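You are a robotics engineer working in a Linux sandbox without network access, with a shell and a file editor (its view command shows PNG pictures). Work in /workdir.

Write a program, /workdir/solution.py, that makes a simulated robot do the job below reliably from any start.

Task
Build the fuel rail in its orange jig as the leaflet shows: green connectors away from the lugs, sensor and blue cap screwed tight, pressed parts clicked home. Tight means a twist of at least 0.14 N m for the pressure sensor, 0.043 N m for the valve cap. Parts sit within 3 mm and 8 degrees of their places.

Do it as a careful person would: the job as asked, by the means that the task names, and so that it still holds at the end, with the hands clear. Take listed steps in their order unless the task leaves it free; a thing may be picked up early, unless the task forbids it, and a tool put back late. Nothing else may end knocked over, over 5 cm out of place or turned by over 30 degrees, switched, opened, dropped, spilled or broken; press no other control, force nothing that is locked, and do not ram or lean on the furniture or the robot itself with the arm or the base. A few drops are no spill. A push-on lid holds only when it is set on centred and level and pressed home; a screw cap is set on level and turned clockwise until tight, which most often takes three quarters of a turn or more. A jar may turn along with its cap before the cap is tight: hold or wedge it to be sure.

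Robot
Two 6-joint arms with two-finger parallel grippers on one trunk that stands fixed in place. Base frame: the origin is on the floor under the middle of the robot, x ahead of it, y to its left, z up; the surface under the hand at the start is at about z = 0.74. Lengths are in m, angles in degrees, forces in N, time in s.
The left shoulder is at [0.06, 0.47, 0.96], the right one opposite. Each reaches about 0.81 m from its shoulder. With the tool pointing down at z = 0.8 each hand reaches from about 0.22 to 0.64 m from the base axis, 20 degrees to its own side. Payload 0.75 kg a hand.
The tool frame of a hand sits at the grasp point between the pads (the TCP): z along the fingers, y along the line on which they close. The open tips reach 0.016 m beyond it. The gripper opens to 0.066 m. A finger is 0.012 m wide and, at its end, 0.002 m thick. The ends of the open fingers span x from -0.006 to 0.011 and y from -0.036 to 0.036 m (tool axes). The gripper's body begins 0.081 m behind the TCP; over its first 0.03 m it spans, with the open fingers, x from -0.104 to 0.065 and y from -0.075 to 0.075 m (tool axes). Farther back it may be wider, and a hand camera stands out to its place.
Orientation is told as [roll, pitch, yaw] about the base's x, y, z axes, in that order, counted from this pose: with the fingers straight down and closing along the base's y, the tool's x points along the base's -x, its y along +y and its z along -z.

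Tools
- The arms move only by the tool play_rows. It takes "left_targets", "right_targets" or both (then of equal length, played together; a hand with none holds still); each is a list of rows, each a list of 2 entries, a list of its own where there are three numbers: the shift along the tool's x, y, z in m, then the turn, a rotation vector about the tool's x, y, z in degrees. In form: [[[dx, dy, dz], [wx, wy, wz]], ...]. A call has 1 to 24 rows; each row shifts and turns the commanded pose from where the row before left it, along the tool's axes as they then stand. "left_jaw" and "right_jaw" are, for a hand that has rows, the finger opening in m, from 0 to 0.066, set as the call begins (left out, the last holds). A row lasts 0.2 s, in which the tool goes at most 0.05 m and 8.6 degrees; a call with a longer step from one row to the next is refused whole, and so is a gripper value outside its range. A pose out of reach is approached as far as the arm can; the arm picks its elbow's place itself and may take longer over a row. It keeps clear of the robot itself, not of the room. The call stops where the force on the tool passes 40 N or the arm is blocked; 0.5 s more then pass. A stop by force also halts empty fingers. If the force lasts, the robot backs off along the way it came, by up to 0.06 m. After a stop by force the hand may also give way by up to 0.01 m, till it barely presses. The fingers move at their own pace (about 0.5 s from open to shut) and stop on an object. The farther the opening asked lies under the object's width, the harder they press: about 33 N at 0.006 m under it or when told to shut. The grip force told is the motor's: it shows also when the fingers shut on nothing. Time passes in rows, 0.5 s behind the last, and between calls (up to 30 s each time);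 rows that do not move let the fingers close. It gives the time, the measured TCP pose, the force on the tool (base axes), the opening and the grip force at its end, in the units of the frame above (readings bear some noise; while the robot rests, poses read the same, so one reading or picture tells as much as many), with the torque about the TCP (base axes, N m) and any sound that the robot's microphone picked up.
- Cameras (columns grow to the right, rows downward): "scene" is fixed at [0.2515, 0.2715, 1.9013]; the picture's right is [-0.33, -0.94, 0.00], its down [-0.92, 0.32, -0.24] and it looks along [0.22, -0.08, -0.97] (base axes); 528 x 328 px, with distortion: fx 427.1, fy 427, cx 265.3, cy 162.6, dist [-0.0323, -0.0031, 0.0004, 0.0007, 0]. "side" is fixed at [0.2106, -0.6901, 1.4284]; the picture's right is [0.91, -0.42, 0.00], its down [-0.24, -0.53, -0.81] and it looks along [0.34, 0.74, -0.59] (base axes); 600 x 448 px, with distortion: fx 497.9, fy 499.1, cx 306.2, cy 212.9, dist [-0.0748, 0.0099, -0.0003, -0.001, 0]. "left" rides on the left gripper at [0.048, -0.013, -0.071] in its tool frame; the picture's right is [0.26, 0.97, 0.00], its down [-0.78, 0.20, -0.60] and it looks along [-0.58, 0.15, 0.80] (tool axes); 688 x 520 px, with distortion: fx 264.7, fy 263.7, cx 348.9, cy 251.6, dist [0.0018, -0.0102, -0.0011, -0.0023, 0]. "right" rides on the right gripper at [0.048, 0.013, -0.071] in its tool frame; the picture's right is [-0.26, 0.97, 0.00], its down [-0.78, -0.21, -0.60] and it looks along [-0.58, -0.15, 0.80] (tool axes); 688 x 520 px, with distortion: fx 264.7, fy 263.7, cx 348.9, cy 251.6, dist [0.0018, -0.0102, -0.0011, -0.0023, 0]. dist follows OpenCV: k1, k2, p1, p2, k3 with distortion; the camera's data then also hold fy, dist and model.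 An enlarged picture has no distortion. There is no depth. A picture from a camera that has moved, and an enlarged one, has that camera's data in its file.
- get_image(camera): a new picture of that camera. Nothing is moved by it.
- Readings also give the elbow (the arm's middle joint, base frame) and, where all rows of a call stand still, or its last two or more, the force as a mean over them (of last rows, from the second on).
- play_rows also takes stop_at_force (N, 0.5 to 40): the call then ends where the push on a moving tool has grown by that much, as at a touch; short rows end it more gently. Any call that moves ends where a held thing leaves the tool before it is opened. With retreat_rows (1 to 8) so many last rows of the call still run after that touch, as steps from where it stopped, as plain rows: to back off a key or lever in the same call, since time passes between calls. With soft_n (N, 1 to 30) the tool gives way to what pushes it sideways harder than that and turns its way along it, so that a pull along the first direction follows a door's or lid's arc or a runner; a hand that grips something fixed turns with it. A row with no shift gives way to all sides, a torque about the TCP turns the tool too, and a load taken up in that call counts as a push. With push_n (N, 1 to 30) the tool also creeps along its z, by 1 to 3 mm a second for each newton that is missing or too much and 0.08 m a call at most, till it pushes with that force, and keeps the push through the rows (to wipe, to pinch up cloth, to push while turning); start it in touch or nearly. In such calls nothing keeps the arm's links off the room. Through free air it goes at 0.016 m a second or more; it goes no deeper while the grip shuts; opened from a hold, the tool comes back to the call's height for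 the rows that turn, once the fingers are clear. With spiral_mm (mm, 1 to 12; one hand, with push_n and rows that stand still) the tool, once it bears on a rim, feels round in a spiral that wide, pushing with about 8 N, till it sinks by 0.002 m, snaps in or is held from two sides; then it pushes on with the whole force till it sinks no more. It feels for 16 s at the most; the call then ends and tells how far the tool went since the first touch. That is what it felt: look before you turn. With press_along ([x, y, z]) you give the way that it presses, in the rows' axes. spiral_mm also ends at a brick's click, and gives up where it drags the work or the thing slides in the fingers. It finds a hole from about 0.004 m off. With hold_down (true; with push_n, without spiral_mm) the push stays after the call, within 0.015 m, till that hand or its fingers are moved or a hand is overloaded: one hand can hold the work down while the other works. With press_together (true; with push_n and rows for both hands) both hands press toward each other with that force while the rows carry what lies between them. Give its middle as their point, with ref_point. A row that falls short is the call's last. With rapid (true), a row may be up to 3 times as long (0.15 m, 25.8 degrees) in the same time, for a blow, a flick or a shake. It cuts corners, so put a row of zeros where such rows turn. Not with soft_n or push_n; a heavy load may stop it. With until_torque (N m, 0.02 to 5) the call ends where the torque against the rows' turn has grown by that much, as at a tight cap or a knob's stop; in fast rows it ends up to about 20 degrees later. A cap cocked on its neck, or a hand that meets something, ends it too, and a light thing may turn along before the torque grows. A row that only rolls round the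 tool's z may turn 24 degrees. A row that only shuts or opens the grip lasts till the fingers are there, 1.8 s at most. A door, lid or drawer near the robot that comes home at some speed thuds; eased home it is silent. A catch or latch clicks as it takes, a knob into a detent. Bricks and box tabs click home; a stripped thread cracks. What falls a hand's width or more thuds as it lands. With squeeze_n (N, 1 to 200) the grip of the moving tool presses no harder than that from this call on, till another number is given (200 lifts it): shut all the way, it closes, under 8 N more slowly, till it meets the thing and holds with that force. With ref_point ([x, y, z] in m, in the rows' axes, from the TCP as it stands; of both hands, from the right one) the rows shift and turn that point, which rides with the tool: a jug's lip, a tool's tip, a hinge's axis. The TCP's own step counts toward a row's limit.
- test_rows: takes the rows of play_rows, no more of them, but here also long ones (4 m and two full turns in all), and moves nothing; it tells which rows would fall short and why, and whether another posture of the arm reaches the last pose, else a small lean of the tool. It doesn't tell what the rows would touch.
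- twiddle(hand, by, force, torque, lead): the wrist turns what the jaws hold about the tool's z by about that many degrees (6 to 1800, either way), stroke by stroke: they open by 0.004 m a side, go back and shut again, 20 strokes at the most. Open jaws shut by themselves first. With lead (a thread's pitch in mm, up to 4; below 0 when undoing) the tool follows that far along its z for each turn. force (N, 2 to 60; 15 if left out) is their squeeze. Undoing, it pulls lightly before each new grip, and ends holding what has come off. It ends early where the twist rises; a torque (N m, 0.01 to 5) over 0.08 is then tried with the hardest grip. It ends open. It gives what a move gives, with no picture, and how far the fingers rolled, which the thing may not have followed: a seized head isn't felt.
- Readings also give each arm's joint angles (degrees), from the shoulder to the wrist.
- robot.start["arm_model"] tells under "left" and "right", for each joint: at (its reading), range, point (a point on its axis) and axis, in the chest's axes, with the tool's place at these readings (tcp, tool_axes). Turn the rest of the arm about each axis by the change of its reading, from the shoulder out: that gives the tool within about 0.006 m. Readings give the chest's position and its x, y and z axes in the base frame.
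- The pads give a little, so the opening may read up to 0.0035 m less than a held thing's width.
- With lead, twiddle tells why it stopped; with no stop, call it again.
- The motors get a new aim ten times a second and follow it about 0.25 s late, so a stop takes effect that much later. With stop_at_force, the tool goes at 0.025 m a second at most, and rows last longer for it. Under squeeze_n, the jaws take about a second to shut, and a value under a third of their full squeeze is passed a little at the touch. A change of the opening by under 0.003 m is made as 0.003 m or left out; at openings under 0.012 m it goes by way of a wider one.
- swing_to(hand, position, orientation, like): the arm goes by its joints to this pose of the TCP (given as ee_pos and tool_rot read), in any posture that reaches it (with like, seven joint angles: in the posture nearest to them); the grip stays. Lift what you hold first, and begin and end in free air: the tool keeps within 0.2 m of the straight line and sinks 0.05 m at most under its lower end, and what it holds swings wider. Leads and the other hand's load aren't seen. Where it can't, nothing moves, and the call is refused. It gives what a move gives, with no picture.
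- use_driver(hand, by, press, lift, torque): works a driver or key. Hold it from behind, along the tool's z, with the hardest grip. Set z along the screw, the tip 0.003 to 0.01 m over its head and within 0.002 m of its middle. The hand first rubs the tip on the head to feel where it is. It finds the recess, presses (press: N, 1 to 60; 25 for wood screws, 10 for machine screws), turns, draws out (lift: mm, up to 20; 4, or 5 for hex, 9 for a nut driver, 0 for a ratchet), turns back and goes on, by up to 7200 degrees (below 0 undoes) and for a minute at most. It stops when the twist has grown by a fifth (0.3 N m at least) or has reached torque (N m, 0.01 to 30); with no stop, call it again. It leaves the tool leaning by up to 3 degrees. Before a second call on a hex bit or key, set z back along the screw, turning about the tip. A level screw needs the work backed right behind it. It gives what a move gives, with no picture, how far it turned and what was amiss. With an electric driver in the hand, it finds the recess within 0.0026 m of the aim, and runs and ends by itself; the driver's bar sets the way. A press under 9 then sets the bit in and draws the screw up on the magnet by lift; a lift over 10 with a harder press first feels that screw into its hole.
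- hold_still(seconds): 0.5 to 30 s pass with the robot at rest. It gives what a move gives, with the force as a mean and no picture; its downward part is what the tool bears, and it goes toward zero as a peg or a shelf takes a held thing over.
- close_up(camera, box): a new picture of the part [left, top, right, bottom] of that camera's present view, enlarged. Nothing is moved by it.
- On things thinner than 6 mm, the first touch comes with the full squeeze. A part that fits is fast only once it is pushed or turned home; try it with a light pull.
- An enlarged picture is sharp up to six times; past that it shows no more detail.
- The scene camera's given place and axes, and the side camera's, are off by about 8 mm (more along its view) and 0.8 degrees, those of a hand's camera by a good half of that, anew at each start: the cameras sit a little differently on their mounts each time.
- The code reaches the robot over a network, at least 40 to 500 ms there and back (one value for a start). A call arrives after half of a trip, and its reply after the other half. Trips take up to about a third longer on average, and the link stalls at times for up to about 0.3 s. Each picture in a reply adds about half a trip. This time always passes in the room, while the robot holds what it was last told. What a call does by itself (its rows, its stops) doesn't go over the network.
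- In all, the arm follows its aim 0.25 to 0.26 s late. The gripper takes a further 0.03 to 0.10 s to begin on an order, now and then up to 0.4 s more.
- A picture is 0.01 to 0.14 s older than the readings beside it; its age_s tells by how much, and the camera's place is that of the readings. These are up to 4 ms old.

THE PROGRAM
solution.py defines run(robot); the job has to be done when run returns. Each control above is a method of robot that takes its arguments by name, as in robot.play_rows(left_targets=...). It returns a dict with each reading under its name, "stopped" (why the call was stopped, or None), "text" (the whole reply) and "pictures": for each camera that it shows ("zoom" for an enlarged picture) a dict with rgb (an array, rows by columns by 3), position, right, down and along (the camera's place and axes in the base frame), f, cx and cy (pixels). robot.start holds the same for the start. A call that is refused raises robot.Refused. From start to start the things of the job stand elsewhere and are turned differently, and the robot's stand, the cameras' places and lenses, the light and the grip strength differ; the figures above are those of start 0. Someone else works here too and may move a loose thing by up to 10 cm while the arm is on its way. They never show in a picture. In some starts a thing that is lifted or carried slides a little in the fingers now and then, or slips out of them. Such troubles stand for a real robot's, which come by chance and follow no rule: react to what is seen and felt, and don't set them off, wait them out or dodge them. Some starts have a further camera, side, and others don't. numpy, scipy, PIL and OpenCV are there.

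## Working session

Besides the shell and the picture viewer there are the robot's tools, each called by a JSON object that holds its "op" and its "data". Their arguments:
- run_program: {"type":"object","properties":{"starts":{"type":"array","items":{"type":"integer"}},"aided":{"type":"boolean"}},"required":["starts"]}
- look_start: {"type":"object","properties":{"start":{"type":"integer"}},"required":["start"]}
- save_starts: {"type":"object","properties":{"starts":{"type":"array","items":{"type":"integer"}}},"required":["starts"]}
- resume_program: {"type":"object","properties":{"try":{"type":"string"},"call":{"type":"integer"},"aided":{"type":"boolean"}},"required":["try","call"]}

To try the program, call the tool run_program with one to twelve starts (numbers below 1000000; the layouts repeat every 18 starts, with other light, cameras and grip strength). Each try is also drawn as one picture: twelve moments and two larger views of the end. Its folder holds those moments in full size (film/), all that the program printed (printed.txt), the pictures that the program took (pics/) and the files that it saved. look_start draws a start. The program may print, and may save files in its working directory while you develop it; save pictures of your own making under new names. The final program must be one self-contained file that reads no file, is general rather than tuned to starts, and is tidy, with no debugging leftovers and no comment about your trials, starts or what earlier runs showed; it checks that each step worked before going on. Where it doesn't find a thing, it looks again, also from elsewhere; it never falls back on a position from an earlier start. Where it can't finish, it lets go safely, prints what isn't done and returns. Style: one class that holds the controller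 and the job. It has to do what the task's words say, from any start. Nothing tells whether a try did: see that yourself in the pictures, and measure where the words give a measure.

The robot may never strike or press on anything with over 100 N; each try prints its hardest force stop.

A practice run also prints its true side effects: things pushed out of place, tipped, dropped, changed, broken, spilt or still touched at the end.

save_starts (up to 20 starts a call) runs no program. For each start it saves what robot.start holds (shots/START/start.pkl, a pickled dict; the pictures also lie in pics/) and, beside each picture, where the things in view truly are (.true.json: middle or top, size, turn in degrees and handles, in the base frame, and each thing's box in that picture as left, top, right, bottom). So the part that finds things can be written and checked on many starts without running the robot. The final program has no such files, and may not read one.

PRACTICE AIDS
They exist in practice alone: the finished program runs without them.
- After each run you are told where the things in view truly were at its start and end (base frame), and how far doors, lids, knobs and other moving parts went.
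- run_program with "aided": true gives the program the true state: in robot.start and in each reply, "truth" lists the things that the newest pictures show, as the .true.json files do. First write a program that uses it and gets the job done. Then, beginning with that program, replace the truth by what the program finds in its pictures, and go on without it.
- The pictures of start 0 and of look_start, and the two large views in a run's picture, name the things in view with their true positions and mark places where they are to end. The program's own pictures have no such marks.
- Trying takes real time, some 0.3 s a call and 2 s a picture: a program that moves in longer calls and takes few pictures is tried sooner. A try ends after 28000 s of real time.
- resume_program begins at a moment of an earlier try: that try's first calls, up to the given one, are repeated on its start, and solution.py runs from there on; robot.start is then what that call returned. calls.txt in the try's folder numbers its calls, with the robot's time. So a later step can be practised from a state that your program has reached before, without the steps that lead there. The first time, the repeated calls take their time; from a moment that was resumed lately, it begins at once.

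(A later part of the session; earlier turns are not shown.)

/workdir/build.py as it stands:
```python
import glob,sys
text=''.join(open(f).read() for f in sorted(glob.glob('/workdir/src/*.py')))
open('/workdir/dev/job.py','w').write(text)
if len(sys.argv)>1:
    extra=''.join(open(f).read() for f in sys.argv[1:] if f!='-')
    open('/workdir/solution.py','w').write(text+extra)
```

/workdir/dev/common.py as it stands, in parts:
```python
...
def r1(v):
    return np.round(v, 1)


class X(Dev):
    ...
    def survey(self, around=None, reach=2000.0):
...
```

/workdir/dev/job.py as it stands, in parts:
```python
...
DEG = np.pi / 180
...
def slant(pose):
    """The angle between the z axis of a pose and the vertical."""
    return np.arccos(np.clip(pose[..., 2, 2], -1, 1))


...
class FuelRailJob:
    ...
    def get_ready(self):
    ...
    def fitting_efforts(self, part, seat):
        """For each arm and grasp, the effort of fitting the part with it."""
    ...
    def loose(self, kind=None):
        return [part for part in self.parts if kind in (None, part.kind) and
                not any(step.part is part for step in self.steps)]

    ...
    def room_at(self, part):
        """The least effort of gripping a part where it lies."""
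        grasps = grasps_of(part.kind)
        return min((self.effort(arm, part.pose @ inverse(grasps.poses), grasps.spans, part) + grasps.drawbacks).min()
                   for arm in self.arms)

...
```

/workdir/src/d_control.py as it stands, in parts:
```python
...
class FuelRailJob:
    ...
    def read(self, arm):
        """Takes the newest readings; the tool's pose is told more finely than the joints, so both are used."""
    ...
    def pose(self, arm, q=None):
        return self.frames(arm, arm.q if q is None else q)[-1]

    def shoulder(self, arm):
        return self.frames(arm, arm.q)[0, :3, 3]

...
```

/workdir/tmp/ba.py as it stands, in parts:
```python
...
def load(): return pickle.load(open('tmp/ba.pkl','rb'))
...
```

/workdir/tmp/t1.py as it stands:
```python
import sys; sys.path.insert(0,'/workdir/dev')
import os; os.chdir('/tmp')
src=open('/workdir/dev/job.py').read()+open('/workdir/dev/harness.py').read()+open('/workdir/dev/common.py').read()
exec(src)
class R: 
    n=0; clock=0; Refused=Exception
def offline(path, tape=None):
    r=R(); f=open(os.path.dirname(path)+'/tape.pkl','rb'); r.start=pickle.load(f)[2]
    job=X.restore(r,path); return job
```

```bash
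cd /workdir; sed -n '/STEP injector \[139/,$p' runs/036_start1/log.txt | cut -c1-200; echo ------; sed -n '/STEP ring/,$p' runs/036_start2/log.txt | cut -c1-200;  echo ------; sed -n '/STEP ring \[139/,$p' runs/036_start5/log.txt | cut -c1-200
```

```text
#687 t=1436 cpu=115 STEP injector [139.5   0. ]
#687 t=1436 cpu=115 take injector [-338.1  185.3    8.5] tilt 90
#690 t=1446 cpu=115   follow injector f0690_77.jpg merit 0.76 [ 0.  -0.1  0.6] [ 0.1  0.5 -0.1]
#693 t=1452 cpu=115   close_on left w 15.6 end 0 lean -70 open 15.4 [0.2 1.2] q [24. 58. 56. -8. 49. 30.]
#694 t=1454 cpu=116 put down False None
#694 t=1454 cpu=116 put down False None
#694 t=1454 cpu=116 put down False None
#694 t=1454 cpu=116 put down False None
#694 t=1454 cpu=116 put down False None
#694 t=1454 cpu=117 put down False None
#694 t=1454 cpu=117 put down False None
#694 t=1454 cpu=117 put down False None
#694 t=1454 cpu=117 put down False None
#694 t=1454 cpu=117 put down False None
#694 t=1454 cpu=118 put down False None
#694 t=1454 cpu=118 put down False None
#694 t=1454 cpu=118 put down False None
#694 t=1454 cpu=118 checkpoint injector FAILED
#694 t=1454 cpu=118 put down False None
#694 t=1454 cpu=118 put down False None
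#694 t=1454 cpu=119 put down False None
------
#673 t=1409 cpu=114 STEP ring [-139.5    0. ]
#673 t=1409 cpu=116 take ring [-439.9  113.3    0.3] tilt 0
#676 t=1420 cpu=116   follow ring f0676_79.jpg merit 0.83 [-0.3  0.   0. ] [0.1 0.  0. ]
#679 t=1426 cpu=116   close_on left w 21.0 end 0 lean 0 open 18.7 [-0.7  0.5] q [ 9. 48. 73. -2. 59. 12.]
#682 t=1432 cpu=117   follow ring f0682_80.jpg merit 0.61 [-0.4  0.7 -3.4] [ 0.9 -0.4  0.4]
#682 t=1432 cpu=117   follow injector f0682_81.jpg merit 0.78 [0.5 0.2 0. ] [ 0.2 -0.  -0.4]
#696 t=1451 cpu=117   push left at [-0.  -0.5 24.9] 3:21.9 3:17.9 3:14.4 3:12.6 3:10.1 3:7.3 3:4.9 3:3.1 3:0.5 3:-1.3 3:-2.2 no click [-0.1  1.2 -2.3] open 19.8 q [44. 48. 53. -1. 80. 47.]
#699 t=1454 cpu=117   follow injector f0699_82.jpg merit 0.67 [0.4 0.2 0. ] [ 0.1 -0.  -0.4]
#699 t=1454 cpu=117   follow ring f0699_83.jpg merit 0.80 [0.5 0.3 0.2] [-0.3  0.1  0.3]
#699 t=1454 cpu=117   inspect (array([0.5, 0.2, 0.2]), array([0.3, 0. ]))
#699 t=1454 cpu=117 checkpoint ring DONE
#699 t=1454 cpu=117 STEP ring [-46.5   0. ]
#699 t=1454 cpu=119 take ring [-488.8   55.6    0.4] tilt 0
#701 t=1461 cpu=119   follow ring f0701_84.jpg merit 0.81 [-0.5  0.   0. ] [0.  0.1 0. ]
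#704 t=1467 cpu=119   close_on left w 21.0 end 0 lean -10 open 19.6 [1.6 1.2] q [ 3. 44. 83.  2. 63. 19.]
#708 t=1478 cpu=120   follow ring f0708_85.jpg merit 0.63 [-0.4 -1.  -0.6] [-0.4  0.6 -0.2]
#708 t=1478 cpu=120   follow injector f0708_86.jpg merit 0.77 [-0.6 -0.8  0.1] [-0.1 -0.1 -0.8]
#710 t=1480 cpu=120   follow ring f0710_87.jpg merit 0.71 [ 0.  -0.2 -0.4] [-0.1  0.  -0. ]
#710 t=1480 cpu=120   follow injector f0710_88.jpg merit 0.82 [-0.4 -1.   0.1] [-0.1 -0.  -0.7]
   #713 play_rows: stopped in row 3 (left hand): the held thing left the tool; the commanded pose is now the measured one
#715 t=1487 cpu=120   push left at [-0.5  0.2 24.4] 3:20.8 no click [-0.4 -0.4 21. ] open 0.0 q [  52.   54.   38.   -6.   79. -154.]
#717 t=1490 cpu=120 LOST ring
#717 t=1490 cpu=120 survey [-47.15  -1.34   0.  ] 71.52443057161611
#723 t=1495 cpu=121 views 4
#723 t=1495 cpu=121 surveyed; missing ['ring'] rss 466 148
#723 t=1495 cpu=121 survey [-47.15  -1.34   0.  ] 171.5244305716161
#732 t=1506 cpu=122 views 6
#732 t=1506 cpu=124 surveyed; missing ['ring'] rss 466 148
#732 t=1506 cpu=124 take ring [-153.6  -79.2    0. ] tilt 0
#734 t=1511 cpu=124   follow ring f0734_89.jpg merit 0.80 [0.2 0.1 0. ] [-0. -0. -0.]
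#737 t=1517 cpu=124   close_on left w 21.0 end 0 lean -10 open 19.1 [ 0.2 -1.1] q [ 55.  45.  82. -14.  56. -70.]
#740 t=1523 cpu=124   follow ring f0740_90.jpg merit 0.57 [-0.7 -1.7 -2. ] [ 0.1  0.4 -0.3]
#740 t=1523 cpu=125   follow injector f0740_91.jpg merit 0.37 [-1.1  1.6  0.4] [-2.3  2.   0.1]
#742 t=1525 cpu=125   follow ring f0742_92.jpg merit 0.60 [-0.  -0.1 -0.2] [-0.1  0.1  0. ]
#742 t=1525 cpu=125   follow injector f0742_93.jpg merit 0.31 [-1.4  0.7  0.2] [-0.8  1.1  0.3]
#744 t=1527 cpu=125   follow ring f0744_94.jpg merit 0.59 [-0.  -0.1 -0.3] [-0.3  0.2  0. ]
#744 t=1527 cpu=126   follow injector f0744_95.jpg merit 0.33 [-1.   4.2  0.5] [-4.7 -0.5 -2.4]
#776 t=1572 cpu=126   push left at [-4.  -2.6 26.4] 3:18.7 3:11.0 3:7.5 3:7.2 5:7.2 7:7.2 no click [-0.2 -0.4  7.2] open 19.8 q [  52.   56.   37.   -6.   78. -154.]
#779 t=1575 cpu=126   follow injector f0779_96.jpg merit 0.55 [-1.2 -0.8  0.4] [0.3 1.3 1.9]
#779 t=1575 cpu=126   follow ring f0779_97.jpg merit 0.66 [0.3 0.3 1.7] [-0.3 -0.2 -2.2]
#779 t=1575 cpu=126   inspect (array([0.3, 0.3, 8.9]), array([ 0.3, -0. ]))
#779 t=1575 cpu=126 take ring [-46.2   0.3 110.9] tilt 0
#784 t=1590 cpu=127   follow ring f0784_98.jpg merit 0.70 [-0.3  0.9  0.2] [ 0.  0. -0.]
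#787 t=1596 cpu=127   close_on right w 21.0 end 0 lean 10 open 20.1 [0.1 1.1] q [49. 53. 42.  3. 74.  8.]
#791 t=1601 cpu=127   push right at [0.  0.  7.2] 3:7.1 5:1.2 5:-3.3 no click [ 0.5 -0.4 -3.2] open 19.9 q [49. 53. 43.  3. 72.  8.]
#794 t=1604 cpu=127   follow injector f0794_99.jpg merit 0.69 [-0.   0.4  0.1] [ 0.  -0.1 -0.9]
#794 t=1604 cpu=127   follow ring f0794_100.jpg merit 0.61 [0.4 0.4 9.8] [-0.3  0.3  1.2]
#794 t=1604 cpu=127   inspect (array([0.4, 0.4, 9.8]), array([ 0.4, -0. ]))
#794 t=1604 cpu=127 take ring [-46.1   0.4 111.8] tilt 0
#796 t=1606 cpu=127   follow ring f0796_101.jpg merit 0.65 [0.2 0.1 0.1] [ 0.  0. -0.]
#799 t=1612 cpu=127   close_on right w 21.0 end 0 lean 10 open 20.4 [-0.5  1.4] q [49. 52. 44.  3. 72.  7.]
#805 t=1620 cpu=128   push right at [ 0.  -0.  10.3] 3:9.9 5:9.9 7:3.3 7:1.8 7:1.5 no click [ 0.3 -0.9  2.7] open 20.3 q [49. 53. 43.  3. 73.  7.]
#808 t=1623 cpu=128   follow injector f0808_102.jpg merit 0.68 [-0.   0.1  0.1] [-0.  -0.1 -0.9]
#808 t=1623 cpu=128   follow ring f0808_103.jpg merit 0.59 [0.3 0.6 7.4] [ 0.4  0.3 -1.1]
#808 t=1623 cpu=128   inspect (array([0.2, 0.6, 8.9]), array([ 0.5, -0. ]))
#808 t=1623 cpu=128 take ring [-46.3   0.6 110.9] tilt 0
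#810 t=1625 cpu=128   follow ring f0810_104.jpg merit 0.59 [0.2 0.1 0.2] [ 0.   0.  -0.1]
#813 t=1631 cpu=128   close_on right w 21.0 end 0 lean 10 open 20.3 [ 0.6 -1.8] q [49. 52. 45.  3. 71.  9.]
#818 t=1638 cpu=128   push right at [0.  0.  8.6] 3:8.2 5:2.1 5:-0.7 5:-5.8 no click [-0.2 -0.4 -4.8] open 19.8 q [49. 54. 44.  3. 71.  8.]
#821 t=1641 cpu=129   follow injector f0821_105.jpg merit 0.69 [-0.1  0.2  0.1] [-0.  -0.1 -0.9]
#821 t=1641 cpu=129   follow ring f0821_106.jpg merit 0.62 [-0.2  0.3  9.9] [-0.3  0.4  0.4]
#821 t=1641 cpu=129   inspect (array([-0.2,  0.3,  9.9]), array([ 0.5, -0. ]))
#821 t=1641 cpu=129 take ring [-46.7   0.3 111.9] tilt 0
#823 t=1643 cpu=129   follow ring f0823_107.jpg merit 0.69 [-0.   0.4  0.1] [ 0.  0. -0.]
#826 t=1650 cpu=129   close_on right w 21.0 end 0 lean 10 open 20.3 [ 0.3 -0.1] q [49. 52. 43.  3. 74.  8.]
#833 t=1658 cpu=129   push right at [ 0.   0.  14.8] 3:11.3 3:11.0 5:10.9 7:8.9 7:4.8 7:-2.4 no click [ 0.3 -0.6  1.1] open 19.9 q [49. 54. 42.  3. 73.  8.]
#836 t=1661 cpu=129   follow injector f0836_108.jpg merit 0.68 [-0.1  0.4  0.1] [ 0.  -0.1 -0.8]
#836 t=1661 cpu=130   follow ring f0836_109.jpg merit 0.61 [0.1 0.1 9.9] [-0.3  0.5  3. ]
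#836 t=1661 cpu=130   inspect (array([0.1, 0.1, 9.9]), array([ 0.6, -0. ]))
#836 t=1661 cpu=130 take ring [-46.4   0.1 111.9] tilt 1
#838 t=1664 cpu=130   follow ring f0838_110.jpg merit 0.64 [0.1 0.3 0.1] [-0.  0. -0.]
#841 t=1670 cpu=130   close_on right w 21.0 end 0 lean 10 open 20.3 [-0.5 -2.1] q [49. 52. 43.  4. 73.  4.]
#846 t=1676 cpu=130   push right at [ 0.  0. 10.] 3:9.1 5:5.1 5:2.2 5:-2.1 no click [ 0.4 -0.  -1.1] open 19.9 q [49. 53. 44.  3. 72.  5.]
#849 t=1679 cpu=130   follow injector f0849_111.jpg merit 0.68 [-0.2  0.1  0.1] [-0.  -0.1 -0.8]
#849 t=1679 cpu=130   follow ring f0849_112.jpg merit 0.59 [ 0.4 -0.4 10. ] [-0.4  0.5  1.8]
#849 t=1679 cpu=130   inspect (array([ 0.3, -0.4, 10. ]), array([ 0.6, -0. ]))
#849 t=1679 cpu=130 checkpoint ring FAILED
------
#726 t=1384 cpu=108 STEP ring [139.5   0. ]
#726 t=1384 cpu=109 checkpoint ring FAILED
```

```bash
cd /workdir; python3 build.py >/dev/null; cat > tmp/d1.py <<'E'
exec(open('/workdir/tmp/t1.py').read())
import glob
for S in range(6):
    job=offline(sorted(glob.glob('/workdir/runs/036_start%d/state*.pkl'%S))[-1])
    print(S,'shoulders',[r1(job.shoulder(a)) for a in job.arms], 'lug dist',[r1(np.linalg.norm(job.shoulder(a)[:2]-(93,26))) for a in job.arms])
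job=offline('/workdir/runs/036_start4/state0197.pkl')
for p in job.parts: print(p.kind, r1(p.pose[:3,3]), round(slant(p.pose)/DEG))
print(job.fitting_efforts(job.parts[0], job.steps[0].seat).min(1))
job=offline('/workdir/runs/036_start5/state0726.pkl')
for p in job.loose(): print(p.kind, r1(p.pose[:3,3]), round(slant(p.pose)/DEG), job.room_at(p))
s=[s for s in job.steps if not s.done][0]
print(job.fitting_efforts(job.loose('ring')[0], s.seat).min(1))
E
python3 tmp/d1.py; grep -n "SET ASIDE" runs/036_start*/log.txt
```

```text
0 shoulders [array([-371.8, -444. ,  219.1]), array([ 568.1, -452.6,  219.5])] lug dist [np.float64(661.0), np.float64(674.4)]
1 shoulders [array([-568.7, -445.9,  218.8]), array([ 370.9, -447.7,  220.1])] lug dist [np.float64(812.7), np.float64(549.2)]
2 shoulders [array([-521.8, -395.7,  219.4]), array([ 417.2, -389.3,  220.2])] lug dist [np.float64(745.6), np.float64(526.9)]
3 shoulders [array([-619.7, -404. ,  217.9]), array([ 319.6, -399.7,  220. ])] lug dist [np.float64(832.4), np.float64(482.3)]
4 shoulders [array([-616.6, -411.1,  220.5]), array([ 320.1, -390.5,  219.4])] lug dist [np.float64(833.4), np.float64(474.4)]
5 shoulders [array([-371.8, -444.5,  220. ]), array([ 567.6, -451.7,  218.9])] lug dist [np.float64(661.4), np.float64(673.4)]
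rail [-317.6 -127.4    0.3] 0
injector [-484.9  266.5    8.2] 89
injector [-287.8  180.7   12.6] 96
injector [-442.1   18.1    9.1] 91
injector [-244.5    5.1    6.5] 77
sensor [149.6  39.2  23.8] 100
ring [-402.3  159.6   -0.2] 0
ring [-310.8  225.9   -0.7] 0
ring [53.7 78.9  0.2] 0
ring [-452.5  -13.3    0.4] 0
nozzle cap [-227.5 -177.    -0. ] 0
nozzle cap [-205.9   74.8    0.2] 0
nozzle cap [ -65.1 -113.8    0. ] 0
nozzle cap [-192.2  -63.5    0.2] 0
inlet cap [388.4  66.9   0.2] 0
valve cap [-20.1 -63.4  -0.1] 0
bush [389.6  -3.7   9.7] 91
bush [231.6 156.1   9.2] 91
damper [273.  204.8   0. ] 0
[10.05  0.06]
ring [62.3 68.5  0. ] 0 inf
nozzle cap [-353.1 -144.9   -0.1] 0 0.002124044751843665
nozzle cap [-153.6   97.1    0.1] 0 0.4182414912928286
nozzle cap [-156.2  -77.6   -0.1] 0 0.7263505604534493
nozzle cap [-239.7   20.9   -0.1] 0 0.001821547139593425
[8.17 3.48]
runs/036_start0/log.txt:8:#107 t=203 cpu=33 SET ASIDE injector
runs/036_start2/log.txt:8:#107 t=188 cpu=47 SET ASIDE injector
runs/036_start2/log.txt:14:#119 t=240 cpu=52 SET ASIDE bush
runs/036_start3/log.txt:12:#158 t=278 cpu=49 SET ASIDE injector
```

```bash
cd /workdir; ls shots | tr '\n' ' '; ls tmp/parts*.pkl | tr '\n' ' '; ls -d runs/013_start* | tr '\n' ' '; ls shots/0/pics; python3 - <<'E'
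import json,glob,numpy as np
for S in range(18):
    th={}
    for f in glob.glob('/workdir/shots/%d/pics/*.true.json'%S):
        d=json.load(open(f))
        for t in (d if isinstance(d,list) else d.get('things',[])):
            th[t.get('name')]=t
    if S==0: print(list(th), th[list(th)[0]])
    for k,t in th.items():
        if 'jig' in k or k.endswith('rail'): print(S,k,{a:b for a,b in t.items() if a in('middle','top','turn','position','turn_deg')})
E
```

```text
0 1 10 11 12 13 14 15 16 17 2 3 4 5 6 7 8 9 tmp/parts0.pkl tmp/parts1.pkl tmp/parts13.pkl tmp/parts2.pkl tmp/parts7.pkl tmp/parts9.pkl runs/013_start0 runs/013_start1 runs/013_start13 runs/013_start2 runs/013_start7 runs/013_start9 000_left.json
000_left.png
000_left.true.json
000_right.json
000_right.png
000_right.true.json
000_scene.json
000_scene.png
000_scene.true.json
000_side.json
000_side.png
000_side.true.json
['fuel rail', 'cushion ring', 'nozzle cap', 'fuel injector', 'pressure sensor', 'pulse damper', 'mounting bush'] {'name': 'fuel rail', 'centre': [0.651, 0.078, 0.769], 'size': [0.38, 0.051, 0.058], 'yaw': -92.0, 'tilt': 0, 'foot_top_z': [0.74, 0.798], 'box': [219, 235, 286, 266]}
0 fuel rail {}
1 fuel rail {}
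2 fuel rail {}
3 fuel rail {}
4 fuel rail {}
5 fuel rail {}
6 fuel rail {}
7 fuel rail {}
8 fuel rail {}
9 fuel rail {}
10 fuel rail {}
11 fuel rail {}
12 fuel rail {}
13 fuel rail {}
14 fuel rail {}
15 fuel rail {}
16 fuel rail {}
17 fuel rail {}
```

```bash
cd /workdir; cat > dev/survey.py <<'E'


def trial(robot):
    job = X(robot)
    if job.get_ready():
        for _ in range(2):
            if any(part.pose is None for part in job.parts):
                job.survey()
E
python3 build.py dev/harness.py dev/common.py dev/survey.py
```

```text
(no output)
```

{"op": "run_program", "data": {"starts": [6,7,8,9,10,11]}}

```text
start 6: the program ran to its end; ended at 173 s after 108 calls; force stops 0; side effects: none; picture: runs/037_start6/film.png
truly, at the start (base frame, m): fuel rail middle [0.595, -0.223, 0.769], turned -93.0 degrees; cushion ring middle [0.323, -0.197, 0.745], turned -93.0 degrees; nozzle cap middle [0.65, 0.071, 0.749], turned -86.0 degrees; cushion ring middle [0.329, 0.163, 0.745], turned -36.0 degrees; nozzle cap middle [0.699, 0.193, 0.749], turned -117.0 degrees; cushion ring middle [0.272, 0.307, 0.745], turned 96.0 degrees; nozzle cap middle [0.523, 0.081, 0.749], turned -4.0 degrees; cushion ring middle [0.296, -0.072, 0.745], turned -48.0 degrees; nozzle cap middle [0.397, 0.198, 0.749], turned 85.0 degrees; fuel injector middle [0.485, -0.099, 0.756], turned 85.0 degrees; fuel injector middle [0.334, -0.207, 0.748], turned -167.0 degrees; fuel injector middle [0.425, 0.35, 0.748], turned 74.0 degrees; fuel injector middle [0.565, 0.345, 0.748], turned 162.0 degrees; pressure sensor middle [0.462, -0.496, 0.752], turned 61.0 degrees; pulse damper middle [0.402, -0.389, 0.756], turned 166.0 degrees; mounting bush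 middle [0.527, -0.481, 0.749], turned -128.0 degrees
truly, at the end (base frame, m): fuel rail middle [0.595, -0.223, 0.769], turned -93.0 degrees; cushion ring middle [0.323, -0.197, 0.745], turned -93.0 degrees; nozzle cap middle [0.65, 0.071, 0.749], turned -86.0 degrees; cushion ring middle [0.329, 0.163, 0.745], turned -36.0 degrees; nozzle cap middle [0.699, 0.193, 0.749], turned -117.0 degrees; cushion ring middle [0.272, 0.307, 0.745], turned 96.0 degrees; nozzle cap middle [0.523, 0.081, 0.749], turned -4.0 degrees; cushion ring middle [0.296, -0.072, 0.745], turned -48.0 degrees; nozzle cap middle [0.397, 0.198, 0.749], turned 85.0 degrees; fuel injector middle [0.485, -0.099, 0.756], turned 85.0 degrees; fuel injector middle [0.334, -0.207, 0.748], turned -167.0 degrees; fuel injector middle [0.425, 0.35, 0.748], turned 74.0 degrees; fuel injector middle [0.565, 0.345, 0.748], turned 162.0 degrees; pressure sensor middle [0.462, -0.496, 0.752], turned 61.0 degrees; pulse damper middle [0.402, -0.389, 0.756], turned 166.0 degrees; mounting bush middle [0.527, -0.481, 0.749], turned -128.0 degrees

start 7: the program ran to its end; ended at 242 s after 112 calls; force stops 0; side effects: none; picture: runs/037_start7/film.png
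truly, at the start (base frame, m): fuel rail middle [0.578, -0.081, 0.769], turned -88.0 degrees; cushion ring middle [0.283, 0.048, 0.745], turned -125.0 degrees; nozzle cap middle [0.562, 0.355, 0.749], turned 1.0 degrees; cushion ring middle [0.355, 0.14, 0.745], turned -27.0 degrees; nozzle cap middle [0.563, 0.415, 0.749], turned -169.0 degrees; cushion ring middle [0.4, 0.173, 0.745], turned 180.0 degrees; nozzle cap middle [0.741, 0.311, 0.749], turned 37.0 degrees; cushion ring middle [0.334, 0.258, 0.745], turned 73.0 degrees; nozzle cap middle [0.444, 0.185, 0.749], turned -90.0 degrees; fuel injector middle [0.443, 0.333, 0.748], turned -84.0 degrees; fuel injector middle [0.55, 0.32, 0.748], turned 59.0 degrees; fuel injector middle [0.672, 0.263, 0.748], turned 42.0 degrees; fuel injector middle [0.657, 0.347, 0.748], turned -45.0 degrees; pressure sensor middle [0.481, -0.501, 0.752], turned 38.0 degrees; pulse damper middle [0.376, -0.143, 0.756], turned 40.0 degrees; mounting bush middle [0.689, -0.294, 0.749], turned 151.0 degrees
truly, at the end (base frame, m): fuel rail middle [0.578, -0.081, 0.769], turned -88.0 degrees; cushion ring middle [0.283, 0.048, 0.745], turned -125.0 degrees; nozzle cap middle [0.562, 0.355, 0.749], turned 1.0 degrees; cushion ring middle [0.355, 0.14, 0.745], turned -27.0 degrees; nozzle cap middle [0.563, 0.415, 0.749], turned -169.0 degrees; cushion ring middle [0.4, 0.173, 0.745], turned 180.0 degrees; nozzle cap middle [0.741, 0.311, 0.749], turned 37.0 degrees; cushion ring middle [0.334, 0.258, 0.745], turned 73.0 degrees; nozzle cap middle [0.444, 0.185, 0.749], turned -90.0 degrees; fuel injector middle [0.443, 0.333, 0.748], turned -84.0 degrees; fuel injector middle [0.55, 0.32, 0.748], turned 59.0 degrees; fuel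 injector middle [0.672, 0.263, 0.748], turned 42.0 degrees; fuel injector middle [0.657, 0.347, 0.748], turned -45.0 degrees; pressure sensor middle [0.481, -0.501, 0.752], turned 38.0 degrees; pulse damper middle [0.376, -0.143, 0.756], turned 40.0 degrees; mounting bush middle [0.689, -0.294, 0.749], turned 151.0 degrees

start 8: the program ran to its end; ended at 205 s after 110 calls; force stops 0; side effects: none; picture: runs/037_start8/film.png
truly, at the start (base frame, m): fuel rail middle [0.588, 0.05, 0.769], turned -90.0 degrees; cushion ring middle [0.35, 0.344, 0.745], turned -51.0 degrees; nozzle cap middle [0.551, 0.533, 0.749], turned -102.0 degrees; cushion ring middle [0.348, 0.504, 0.745], turned -22.0 degrees; nozzle cap middle [0.531, 0.123, 0.749], turned 22.0 degrees; cushion ring middle [0.77, 0.387, 0.745], turned 81.0 degrees; nozzle cap middle [0.571, 0.389, 0.749], turned -117.0 degrees; cushion ring middle [0.71, 0.283, 0.745], turned -121.0 degrees; nozzle cap middle [0.671, 0.36, 0.749], turned 66.0 degrees; fuel injector middle [0.355, 0.25, 0.748], turned 154.0 degrees; fuel injector middle [0.515, 0.0, 0.756], turned 2.0 degrees; fuel injector middle [0.354, 0.443, 0.748], turned 3.0 degrees; fuel injector middle [0.625, 0.263, 0.748], turned -13.0 degrees; pressure sensor middle [0.329, -0.043, 0.752], turned 166.0 degrees; pulse damper middle [0.359, -0.168, 0.756], turned -88.0 degrees; mounting bush middle [0.448, -0.076, 0.757], turned -134.0 degrees
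truly, at the end (base frame, m): fuel rail middle [0.588, 0.05, 0.769], turned -90.0 degrees; cushion ring middle [0.35, 0.344, 0.745], turned -51.0 degrees; nozzle cap middle [0.551, 0.533, 0.749], turned -102.0 degrees; cushion ring middle [0.348, 0.504, 0.745], turned -22.0 degrees; nozzle cap middle [0.531, 0.123, 0.749], turned 22.0 degrees; cushion ring middle [0.77, 0.387, 0.745], turned 81.0 degrees; nozzle cap middle [0.571, 0.389, 0.749], turned -117.0 degrees; cushion ring middle [0.71, 0.283, 0.745], turned -121.0 degrees; nozzle cap middle [0.671, 0.36, 0.749], turned 66.0 degrees; fuel injector middle [0.355, 0.25, 0.748], turned 154.0 degrees; fuel injector middle [0.515, 0.0, 0.756], turned 2.0 degrees; fuel injector middle [0.354, 0.443, 0.748], turned 3.0 degrees; fuel injector middle [0.625, 0.263, 0.748], turned -13.0 degrees; pressure sensor middle [0.329, -0.043, 0.752], turned 166.0 degrees; pulse damper middle [0.359, -0.168, 0.756], turned -88.0 degrees; mounting bush middle [0.448, -0.076, 0.757], turned -134.0 degrees

start 9: the program ran to its end; ended at 172 s after 109 calls; force stops 0; side effects: none; picture: runs/037_start9/film.png
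truly, at the start (base frame, m): fuel rail middle [0.628, 0.07, 0.769], turned -100.0 degrees; cushion ring middle [0.374, 0.533, 0.745], turned -67.0 degrees; nozzle cap middle [0.329, 0.337, 0.749], turned -116.0 degrees; cushion ring middle [0.758, 0.55, 0.745], turned -1.0 degrees; nozzle cap middle [0.305, 0.3, 0.749], turned 164.0 degrees; cushion ring middle [0.68, 0.597, 0.745], turned -180.0 degrees; nozzle cap middle [0.326, 0.412, 0.749], turned 170.0 degrees; cushion ring middle [0.34, 0.16, 0.745], turned 161.0 degrees; nozzle cap middle [0.413, 0.34, 0.749], turned 99.0 degrees; fuel injector middle [0.683, 0.338, 0.748], turned -60.0 degrees; fuel injector middle [0.488, 0.155, 0.756], turned 73.0 degrees; fuel injector middle [0.713, 0.477, 0.748], turned -40.0 degrees; fuel injector middle [0.296, 0.46, 0.748], turned 165.0 degrees; pressure sensor middle [0.522, -0.029, 0.76], turned 95.0 degrees; pulse damper middle [0.603, -0.147, 0.756], turned -161.0 degrees; mounting bush middle [0.708, -0.196, 0.749], turned 57.0 degrees
truly, at the end (base frame, m): fuel rail middle [0.628, 0.07, 0.769], turned -100.0 degrees; cushion ring middle [0.374, 0.533, 0.745], turned -67.0 degrees; nozzle cap middle [0.329, 0.337, 0.749], turned -116.0 degrees; cushion ring middle [0.758, 0.55, 0.745], turned -1.0 degrees; nozzle cap middle [0.305, 0.3, 0.749], turned 164.0 degrees; cushion ring middle [0.68, 0.597, 0.745], turned -180.0 degrees; nozzle cap middle [0.326, 0.412, 0.749], turned 170.0 degrees; cushion ring middle [0.34, 0.16, 0.745], turned 161.0 degrees; nozzle cap middle [0.413, 0.34, 0.749], turned 99.0 degrees; fuel injector middle [0.683, 0.338, 0.748], turned -60.0 degrees; fuel injector middle [0.488, 0.155, 0.756], turned 73.0 degrees; fuel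 injector middle [0.713, 0.477, 0.748], turned -40.0 degrees; fuel injector middle [0.296, 0.46, 0.748], turned 165.0 degrees; pressure sensor middle [0.522, -0.029, 0.76], turned 95.0 degrees; pulse damper middle [0.603, -0.147, 0.756], turned -161.0 degrees; mounting bush middle [0.708, -0.196, 0.749], turned 57.0 degrees

start 10: the program ran to its end; ended at 299 s after 163 calls; force stops 0; side effects: none; picture: runs/037_start10/film.png
truly, at the start (base frame, m): fuel rail middle [0.653, -0.173, 0.769], turned 91.0 degrees; cushion ring middle [0.504, 0.037, 0.745], turned -158.0 degrees; nozzle cap middle [0.623, 0.048, 0.749], turned 44.0 degrees; cushion ring middle [0.353, 0.131, 0.745], turned -41.0 degrees; nozzle cap middle [0.547, 0.052, 0.749], turned 83.0 degrees; cushion ring middle [0.488, 0.156, 0.745], turned -31.0 degrees; nozzle cap middle [0.604, 0.207, 0.749], turned 102.0 degrees; cushion ring middle [0.562, 0.175, 0.745], turned -149.0 degrees; nozzle cap middle [0.51, 0.2, 0.749], turned 151.0 degrees; fuel injector middle [0.721, 0.273, 0.748], turned 28.0 degrees; fuel injector middle [0.474, -0.139, 0.756], turned -150.0 degrees; fuel injector middle [0.406, -0.001, 0.748], turned -52.0 degrees; fuel injector middle [0.324, 0.137, 0.753], turned 123.0 degrees; pressure sensor middle [0.513, -0.329, 0.76], turned 81.0 degrees; pulse damper middle [0.52, -0.262, 0.764], turned -66.0 degrees; mounting bush middle [0.607, -0.331, 0.749], turned 97.0 degrees
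truly, at the end (base frame, m): fuel rail middle [0.653, -0.173, 0.769], turned 91.0 degrees; cushion ring middle [0.504, 0.037, 0.745], turned -158.0 degrees; nozzle cap middle [0.623, 0.048, 0.749], turned 44.0 degrees; cushion ring middle [0.353, 0.131, 0.745], turned -41.0 degrees; nozzle cap middle [0.547, 0.052, 0.749], turned 83.0 degrees; cushion ring middle [0.488, 0.156, 0.745], turned -31.0 degrees; nozzle cap middle [0.604, 0.207, 0.749], turned 102.0 degrees; cushion ring middle [0.562, 0.175, 0.745], turned -149.0 degrees; nozzle cap middle [0.51, 0.2, 0.749], turned 151.0 degrees; fuel injector middle [0.721, 0.273, 0.748], turned 28.0 degrees; fuel injector middle [0.474, -0.139, 0.756], turned -150.0 degrees; fuel injector middle [0.406, -0.001, 0.748], turned -52.0 degrees; fuel injector middle [0.324, 0.137, 0.753], turned 123.0 degrees; pressure sensor middle [0.513, -0.329, 0.76], turned 81.0 degrees; pulse damper middle [0.52, -0.262, 0.764], turned -66.0 degrees; mounting bush middle [0.607, -0.331, 0.749], turned 97.0 degrees

start 11: the program ran to its end; ended at 292 s after 159 calls; force stops 0; side effects: none; picture: runs/037_start11/film.png
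truly, at the start (base frame, m): fuel rail middle [0.602, 0.027, 0.769], turned -84.0 degrees; cushion ring middle [0.595, 0.444, 0.745], turned -53.0 degrees; nozzle cap middle [0.482, 0.544, 0.749], turned -52.0 degrees; cushion ring middle [0.683, 0.382, 0.745], turned 49.0 degrees; nozzle cap middle [0.602, 0.293, 0.749], turned -56.0 degrees; cushion ring middle [0.35, 0.167, 0.745], turned 157.0 degrees; nozzle cap middle [0.259, 0.295, 0.749], turned -12.0 degrees; cushion ring middle [0.667, 0.46, 0.745], turned 8.0 degrees; nozzle cap middle [0.358, 0.396, 0.749], turned 179.0 degrees; fuel injector middle [0.495, 0.248, 0.756], turned 0.0 degrees; fuel injector middle [0.329, 0.287, 0.748], turned 119.0 degrees; fuel injector middle [0.446, 0.402, 0.748], turned 94.0 degrees; fuel injector middle [0.71, 0.377, 0.754], turned -10.0 degrees; pressure sensor middle [0.441, -0.191, 0.752], turned 38.0 degrees; pulse damper middle [0.633, -0.272, 0.756], turned -61.0 degrees; mounting bush middle [0.52, -0.189, 0.749], turned -1.0 degrees
truly, at the end (base frame, m): fuel rail middle [0.602, 0.027, 0.769], turned -84.0 degrees; cushion ring middle [0.595, 0.444, 0.745], turned -53.0 degrees; nozzle cap middle [0.482, 0.544, 0.749], turned -52.0 degrees; cushion ring middle [0.683, 0.382, 0.745], turned 49.0 degrees; nozzle cap middle [0.602, 0.293, 0.749], turned -56.0 degrees; cushion ring middle [0.35, 0.167, 0.745], turned 157.0 degrees; nozzle cap middle [0.259, 0.295, 0.749], turned -12.0 degrees; cushion ring middle [0.667, 0.46, 0.745], turned 8.0 degrees; nozzle cap middle [0.358, 0.396, 0.749], turned 179.0 degrees; fuel injector middle [0.495, 0.248, 0.756], turned 0.0 degrees; fuel injector middle [0.329, 0.287, 0.748], turned 119.0 degrees; fuel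 injector middle [0.446, 0.402, 0.748], turned 94.0 degrees; fuel injector middle [0.71, 0.377, 0.754], turned -10.0 degrees; pressure sensor middle [0.441, -0.191, 0.752], turned 38.0 degrees; pulse damper middle [0.633, -0.272, 0.756], turned -61.0 degrees; mounting bush middle [0.52, -0.189, 0.749], turned -1.0 degrees
```

{"op": "run_program", "data": {"starts": [12,13,14,15,16,17]}}

```text
start 12: the program ran to its end; ended at 190 s after 107 calls; force stops 0; side effects: none; picture: runs/038_start12/film.png
truly, at the start (base frame, m): fuel rail middle [0.604, -0.041, 0.769], turned -89.0 degrees; cushion ring middle [0.587, 0.258, 0.745], turned 170.0 degrees; nozzle cap middle [0.452, 0.23, 0.749], turned -80.0 degrees; cushion ring middle [0.69, 0.294, 0.745], turned 36.0 degrees; nozzle cap middle [0.553, 0.092, 0.749], turned -19.0 degrees; cushion ring middle [0.403, 0.02, 0.745], turned 127.0 degrees; nozzle cap middle [0.651, 0.192, 0.749], turned -110.0 degrees; cushion ring middle [0.257, 0.033, 0.745], turned -80.0 degrees; nozzle cap middle [0.321, 0.355, 0.749], turned 42.0 degrees; fuel injector middle [0.454, 0.31, 0.748], turned -120.0 degrees; fuel injector middle [0.377, 0.211, 0.749], turned 146.0 degrees; fuel injector middle [0.538, 0.046, 0.748], turned 169.0 degrees; fuel injector middle [0.46, 0.127, 0.753], turned 80.0 degrees; pressure sensor middle [0.498, -0.134, 0.76], turned 26.0 degrees; pulse damper middle [0.418, -0.461, 0.756], turned -67.0 degrees; mounting bush middle [0.588, -0.446, 0.749], turned 79.0 degrees
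truly, at the end (base frame, m): fuel rail middle [0.604, -0.041, 0.769], turned -89.0 degrees; cushion ring middle [0.587, 0.258, 0.745], turned 170.0 degrees; nozzle cap middle [0.452, 0.23, 0.749], turned -80.0 degrees; cushion ring middle [0.69, 0.294, 0.745], turned 36.0 degrees; nozzle cap middle [0.553, 0.092, 0.749], turned -19.0 degrees; cushion ring middle [0.403, 0.02, 0.745], turned 127.0 degrees; nozzle cap middle [0.651, 0.192, 0.749], turned -110.0 degrees; cushion ring middle [0.257, 0.033, 0.745], turned -80.0 degrees; nozzle cap middle [0.321, 0.355, 0.749], turned 42.0 degrees; fuel injector middle [0.454, 0.31, 0.748], turned -120.0 degrees; fuel injector middle [0.377, 0.211, 0.749], turned 146.0 degrees; fuel injector middle [0.538, 0.046, 0.748], turned 169.0 degrees; fuel injector middle [0.46, 0.127, 0.753], turned 80.0 degrees; pressure sensor middle [0.498, -0.134, 0.76], turned 26.0 degrees; pulse damper middle [0.418, -0.461, 0.756], turned -67.0 degrees; mounting bush middle [0.588, -0.446, 0.749], turned 79.0 degrees

start 13: the program ran to its end; ended at 171 s after 105 calls; force stops 0; side effects: none; picture: runs/038_start13/film.png
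truly, at the start (base frame, m): fuel rail middle [0.581, -0.111, 0.769], turned 80.0 degrees; cushion ring middle [0.556, 0.354, 0.745], turned 108.0 degrees; nozzle cap middle [0.329, 0.05, 0.749], turned 34.0 degrees; cushion ring middle [0.462, 0.193, 0.745], turned -94.0 degrees; nozzle cap middle [0.603, 0.271, 0.749], turned 86.0 degrees; cushion ring middle [0.356, 0.194, 0.745], turned -29.0 degrees; nozzle cap middle [0.53, 0.18, 0.749], turned 140.0 degrees; cushion ring middle [0.479, 0.256, 0.745], turned 130.0 degrees; nozzle cap middle [0.635, 0.183, 0.749], turned -46.0 degrees; fuel injector middle [0.39, -0.031, 0.75], turned -154.0 degrees; fuel injector middle [0.464, 0.196, 0.758], turned 94.0 degrees; fuel injector middle [0.31, 0.233, 0.748], turned 33.0 degrees; fuel injector middle [0.383, 0.334, 0.748], turned 115.0 degrees; pressure sensor middle [0.559, -0.556, 0.752], turned 66.0 degrees; pulse damper middle [0.494, -0.591, 0.756], turned 129.0 degrees; mounting bush middle [0.451, -0.479, 0.749], turned 2.0 degrees
truly, at the end (base frame, m): fuel rail middle [0.581, -0.111, 0.769], turned 80.0 degrees; cushion ring middle [0.556, 0.354, 0.745], turned 108.0 degrees; nozzle cap middle [0.329, 0.05, 0.749], turned 34.0 degrees; cushion ring middle [0.462, 0.193, 0.745], turned -94.0 degrees; nozzle cap middle [0.603, 0.271, 0.749], turned 86.0 degrees; cushion ring middle [0.356, 0.194, 0.745], turned -29.0 degrees; nozzle cap middle [0.53, 0.18, 0.749], turned 140.0 degrees; cushion ring middle [0.479, 0.256, 0.745], turned 130.0 degrees; nozzle cap middle [0.635, 0.183, 0.749], turned -46.0 degrees; fuel injector middle [0.39, -0.031, 0.75], turned -154.0 degrees; fuel injector middle [0.464, 0.196, 0.758], turned 94.0 degrees; fuel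 injector middle [0.31, 0.233, 0.748], turned 33.0 degrees; fuel injector middle [0.383, 0.334, 0.748], turned 115.0 degrees; pressure sensor middle [0.559, -0.556, 0.752], turned 66.0 degrees; pulse damper middle [0.494, -0.591, 0.756], turned 129.0 degrees; mounting bush middle [0.451, -0.479, 0.749], turned 2.0 degrees

start 14: the program ran to its end; ended at 184 s after 109 calls; force stops 0; side effects: none; picture: runs/038_start14/film.png
truly, at the start (base frame, m): fuel rail middle [0.638, -0.203, 0.769], turned -94.0 degrees; cushion ring middle [0.384, 0.18, 0.745], turned -18.0 degrees; nozzle cap middle [0.481, 0.243, 0.749], turned 131.0 degrees; cushion ring middle [0.624, 0.169, 0.745], turned -86.0 degrees; nozzle cap middle [0.601, 0.322, 0.749], turned 91.0 degrees; cushion ring middle [0.522, 0.034, 0.745], turned -59.0 degrees; nozzle cap middle [0.254, -0.096, 0.749], turned 140.0 degrees; cushion ring middle [0.55, 0.208, 0.745], turned -138.0 degrees; nozzle cap middle [0.331, -0.047, 0.749], turned 87.0 degrees; fuel injector middle [0.405, -0.078, 0.748], turned -82.0 degrees; fuel injector middle [0.391, -0.23, 0.748], turned -62.0 degrees; fuel injector middle [0.725, 0.227, 0.748], turned -143.0 degrees; fuel injector middle [0.534, -0.059, 0.756], turned -163.0 degrees; pressure sensor middle [0.49, -0.592, 0.752], turned -24.0 degrees; pulse damper middle [0.662, -0.436, 0.756], turned -94.0 degrees; mounting bush middle [0.44, -0.572, 0.749], turned 24.0 degrees
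truly, at the end (base frame, m): fuel rail middle [0.638, -0.203, 0.769], turned -94.0 degrees; cushion ring middle [0.384, 0.18, 0.745], turned -18.0 degrees; nozzle cap middle [0.481, 0.243, 0.749], turned 131.0 degrees; cushion ring middle [0.624, 0.169, 0.745], turned -86.0 degrees; nozzle cap middle [0.601, 0.322, 0.749], turned 91.0 degrees; cushion ring middle [0.522, 0.034, 0.745], turned -59.0 degrees; nozzle cap middle [0.254, -0.096, 0.749], turned 140.0 degrees; cushion ring middle [0.55, 0.208, 0.745], turned -138.0 degrees; nozzle cap middle [0.331, -0.047, 0.749], turned 87.0 degrees; fuel injector middle [0.405, -0.078, 0.748], turned -82.0 degrees; fuel injector middle [0.391, -0.23, 0.748], turned -62.0 degrees; fuel injector middle [0.725, 0.227, 0.748], turned -143.0 degrees; fuel injector middle [0.534, -0.059, 0.756], turned -163.0 degrees; pressure sensor middle [0.49, -0.592, 0.752], turned -24.0 degrees; pulse damper middle [0.662, -0.436, 0.756], turned -94.0 degrees; mounting bush middle [0.44, -0.572, 0.749], turned 24.0 degrees

start 15: the program ran to its end; ended at 242 s after 111 calls; force stops 0; side effects: none; picture: runs/038_start15/film.png
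truly, at the start (base frame, m): fuel rail middle [0.617, 0.098, 0.769], turned -89.0 degrees; cushion ring middle [0.293, 0.447, 0.745], turned -150.0 degrees; nozzle cap middle [0.6, 0.48, 0.749], turned 71.0 degrees; cushion ring middle [0.503, 0.538, 0.745], turned -99.0 degrees; nozzle cap middle [0.594, 0.334, 0.749], turned -24.0 degrees; cushion ring middle [0.587, 0.593, 0.745], turned -10.0 degrees; nozzle cap middle [0.306, 0.491, 0.749], turned -63.0 degrees; cushion ring middle [0.692, 0.559, 0.745], turned -36.0 degrees; nozzle cap middle [0.316, 0.349, 0.749], turned 14.0 degrees; fuel injector middle [0.43, 0.347, 0.756], turned -21.0 degrees; fuel injector middle [0.516, 0.348, 0.755], turned -17.0 degrees; fuel injector middle [0.677, 0.517, 0.748], turned -60.0 degrees; fuel injector middle [0.517, 0.199, 0.755], turned 3.0 degrees; pressure sensor middle [0.375, -0.124, 0.752], turned 149.0 degrees; pulse damper middle [0.657, -0.217, 0.756], turned -116.0 degrees; mounting bush middle [0.416, 0.158, 0.757], turned 56.0 degrees
truly, at the end (base frame, m): fuel rail middle [0.617, 0.098, 0.769], turned -89.0 degrees; cushion ring middle [0.293, 0.447, 0.745], turned -150.0 degrees; nozzle cap middle [0.6, 0.48, 0.749], turned 71.0 degrees; cushion ring middle [0.503, 0.538, 0.745], turned -99.0 degrees; nozzle cap middle [0.594, 0.334, 0.749], turned -24.0 degrees; cushion ring middle [0.587, 0.593, 0.745], turned -10.0 degrees; nozzle cap middle [0.306, 0.491, 0.749], turned -63.0 degrees; cushion ring middle [0.692, 0.559, 0.745], turned -36.0 degrees; nozzle cap middle [0.316, 0.349, 0.749], turned 14.0 degrees; fuel injector middle [0.43, 0.347, 0.756], turned -21.0 degrees; fuel injector middle [0.516, 0.348, 0.755], turned -17.0 degrees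; fuel injector middle [0.677, 0.517, 0.748], turned -60.0 degrees; fuel injector middle [0.517, 0.199, 0.755], turned 3.0 degrees; pressure sensor middle [0.375, -0.124, 0.752], turned 149.0 degrees; pulse damper middle [0.657, -0.217, 0.756], turned -116.0 degrees; mounting bush middle [0.416, 0.158, 0.757], turned 56.0 degrees

start 16: the program ran to its end; ended at 182 s after 110 calls; force stops 0; side effects: none; picture: runs/038_start16/film.png
truly, at the start (base frame, m): fuel rail middle [0.608, -0.188, 0.769], turned -88.0 degrees; cushion ring middle [0.669, 0.199, 0.745], turned -151.0 degrees; nozzle cap middle [0.551, 0.028, 0.749], turned -4.0 degrees; cushion ring middle [0.375, 0.163, 0.745], turned 105.0 degrees; nozzle cap middle [0.288, 0.213, 0.749], turned 156.0 degrees; cushion ring middle [0.53, -0.104, 0.745], turned 89.0 degrees; nozzle cap middle [0.433, 0.033, 0.749], turned 139.0 degrees; cushion ring middle [0.437, 0.173, 0.745], turned -125.0 degrees; nozzle cap middle [0.408, -0.033, 0.749], turned 18.0 degrees; fuel injector middle [0.688, 0.107, 0.748], turned -15.0 degrees; fuel injector middle [0.613, 0.154, 0.748], turned 103.0 degrees; fuel injector middle [0.496, -0.23, 0.756], turned -80.0 degrees; fuel injector middle [0.356, -0.143, 0.748], turned -178.0 degrees; pressure sensor middle [0.572, -0.556, 0.752], turned -16.0 degrees; pulse damper middle [0.631, -0.576, 0.756], turned 58.0 degrees; mounting bush middle [0.554, -0.443, 0.749], turned -11.0 degrees
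truly, at the end (base frame, m): fuel rail middle [0.608, -0.188, 0.769], turned -88.0 degrees; cushion ring middle [0.669, 0.199, 0.745], turned -151.0 degrees; nozzle cap middle [0.551, 0.028, 0.749], turned -4.0 degrees; cushion ring middle [0.375, 0.163, 0.745], turned 105.0 degrees; nozzle cap middle [0.288, 0.213, 0.749], turned 156.0 degrees; cushion ring middle [0.53, -0.104, 0.745], turned 89.0 degrees; nozzle cap middle [0.433, 0.033, 0.749], turned 139.0 degrees; cushion ring middle [0.437, 0.173, 0.745], turned -125.0 degrees; nozzle cap middle [0.408, -0.033, 0.749], turned 18.0 degrees; fuel injector middle [0.688, 0.107, 0.748], turned -15.0 degrees; fuel injector middle [0.613, 0.154, 0.748], turned 103.0 degrees; fuel injector middle [0.496, -0.23, 0.756], turned -80.0 degrees; fuel injector middle [0.356, -0.143, 0.748], turned -178.0 degrees; pressure sensor middle [0.572, -0.556, 0.752], turned -16.0 degrees; pulse damper middle [0.631, -0.576, 0.756], turned 58.0 degrees; mounting bush middle [0.554, -0.443, 0.749], turned -11.0 degrees

start 17: the program ran to its end; ended at 166 s after 106 calls; force stops 0; side effects: none; picture: runs/038_start17/film.png
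truly, at the start (base frame, m): fuel rail middle [0.577, -0.203, 0.769], turned -90.0 degrees; cushion ring middle [0.685, 0.115, 0.745], turned 50.0 degrees; nozzle cap middle [0.26, 0.094, 0.749], turned -35.0 degrees; cushion ring middle [0.63, 0.05, 0.745], turned 94.0 degrees; nozzle cap middle [0.617, 0.093, 0.749], turned 5.0 degrees; cushion ring middle [0.306, -0.116, 0.745], turned 105.0 degrees; nozzle cap middle [0.337, 0.234, 0.749], turned 55.0 degrees; cushion ring middle [0.574, 0.348, 0.745], turned 130.0 degrees; nozzle cap middle [0.294, 0.267, 0.749], turned 42.0 degrees; fuel injector middle [0.637, 0.183, 0.751], turned 96.0 degrees; fuel injector middle [0.626, 0.38, 0.748], turned -8.0 degrees; fuel injector middle [0.519, 0.03, 0.756], turned 54.0 degrees; fuel injector middle [0.531, 0.271, 0.748], turned 104.0 degrees; pressure sensor middle [0.591, -0.499, 0.752], turned -72.0 degrees; pulse damper middle [0.407, -0.303, 0.756], turned -140.0 degrees; mounting bush middle [0.473, -0.573, 0.749], turned 139.0 degrees
truly, at the end (base frame, m): fuel rail middle [0.577, -0.203, 0.769], turned -90.0 degrees; cushion ring middle [0.685, 0.115, 0.745], turned 50.0 degrees; nozzle cap middle [0.26, 0.094, 0.749], turned -35.0 degrees; cushion ring middle [0.63, 0.05, 0.745], turned 94.0 degrees; nozzle cap middle [0.617, 0.093, 0.749], turned 5.0 degrees; cushion ring middle [0.306, -0.116, 0.745], turned 105.0 degrees; nozzle cap middle [0.337, 0.234, 0.749], turned 55.0 degrees; cushion ring middle [0.574, 0.348, 0.745], turned 130.0 degrees; nozzle cap middle [0.294, 0.267, 0.749], turned 42.0 degrees; fuel injector middle [0.637, 0.183, 0.751], turned 96.0 degrees; fuel injector middle [0.626, 0.38, 0.748], turned -8.0 degrees; fuel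 injector middle [0.519, 0.03, 0.756], turned 54.0 degrees; fuel injector middle [0.531, 0.271, 0.748], turned 104.0 degrees; pressure sensor middle [0.591, -0.499, 0.752], turned -72.0 degrees; pulse damper middle [0.407, -0.303, 0.756], turned -140.0 degrees; mounting bush middle [0.473, -0.573, 0.749], turned 139.0 degrees
```

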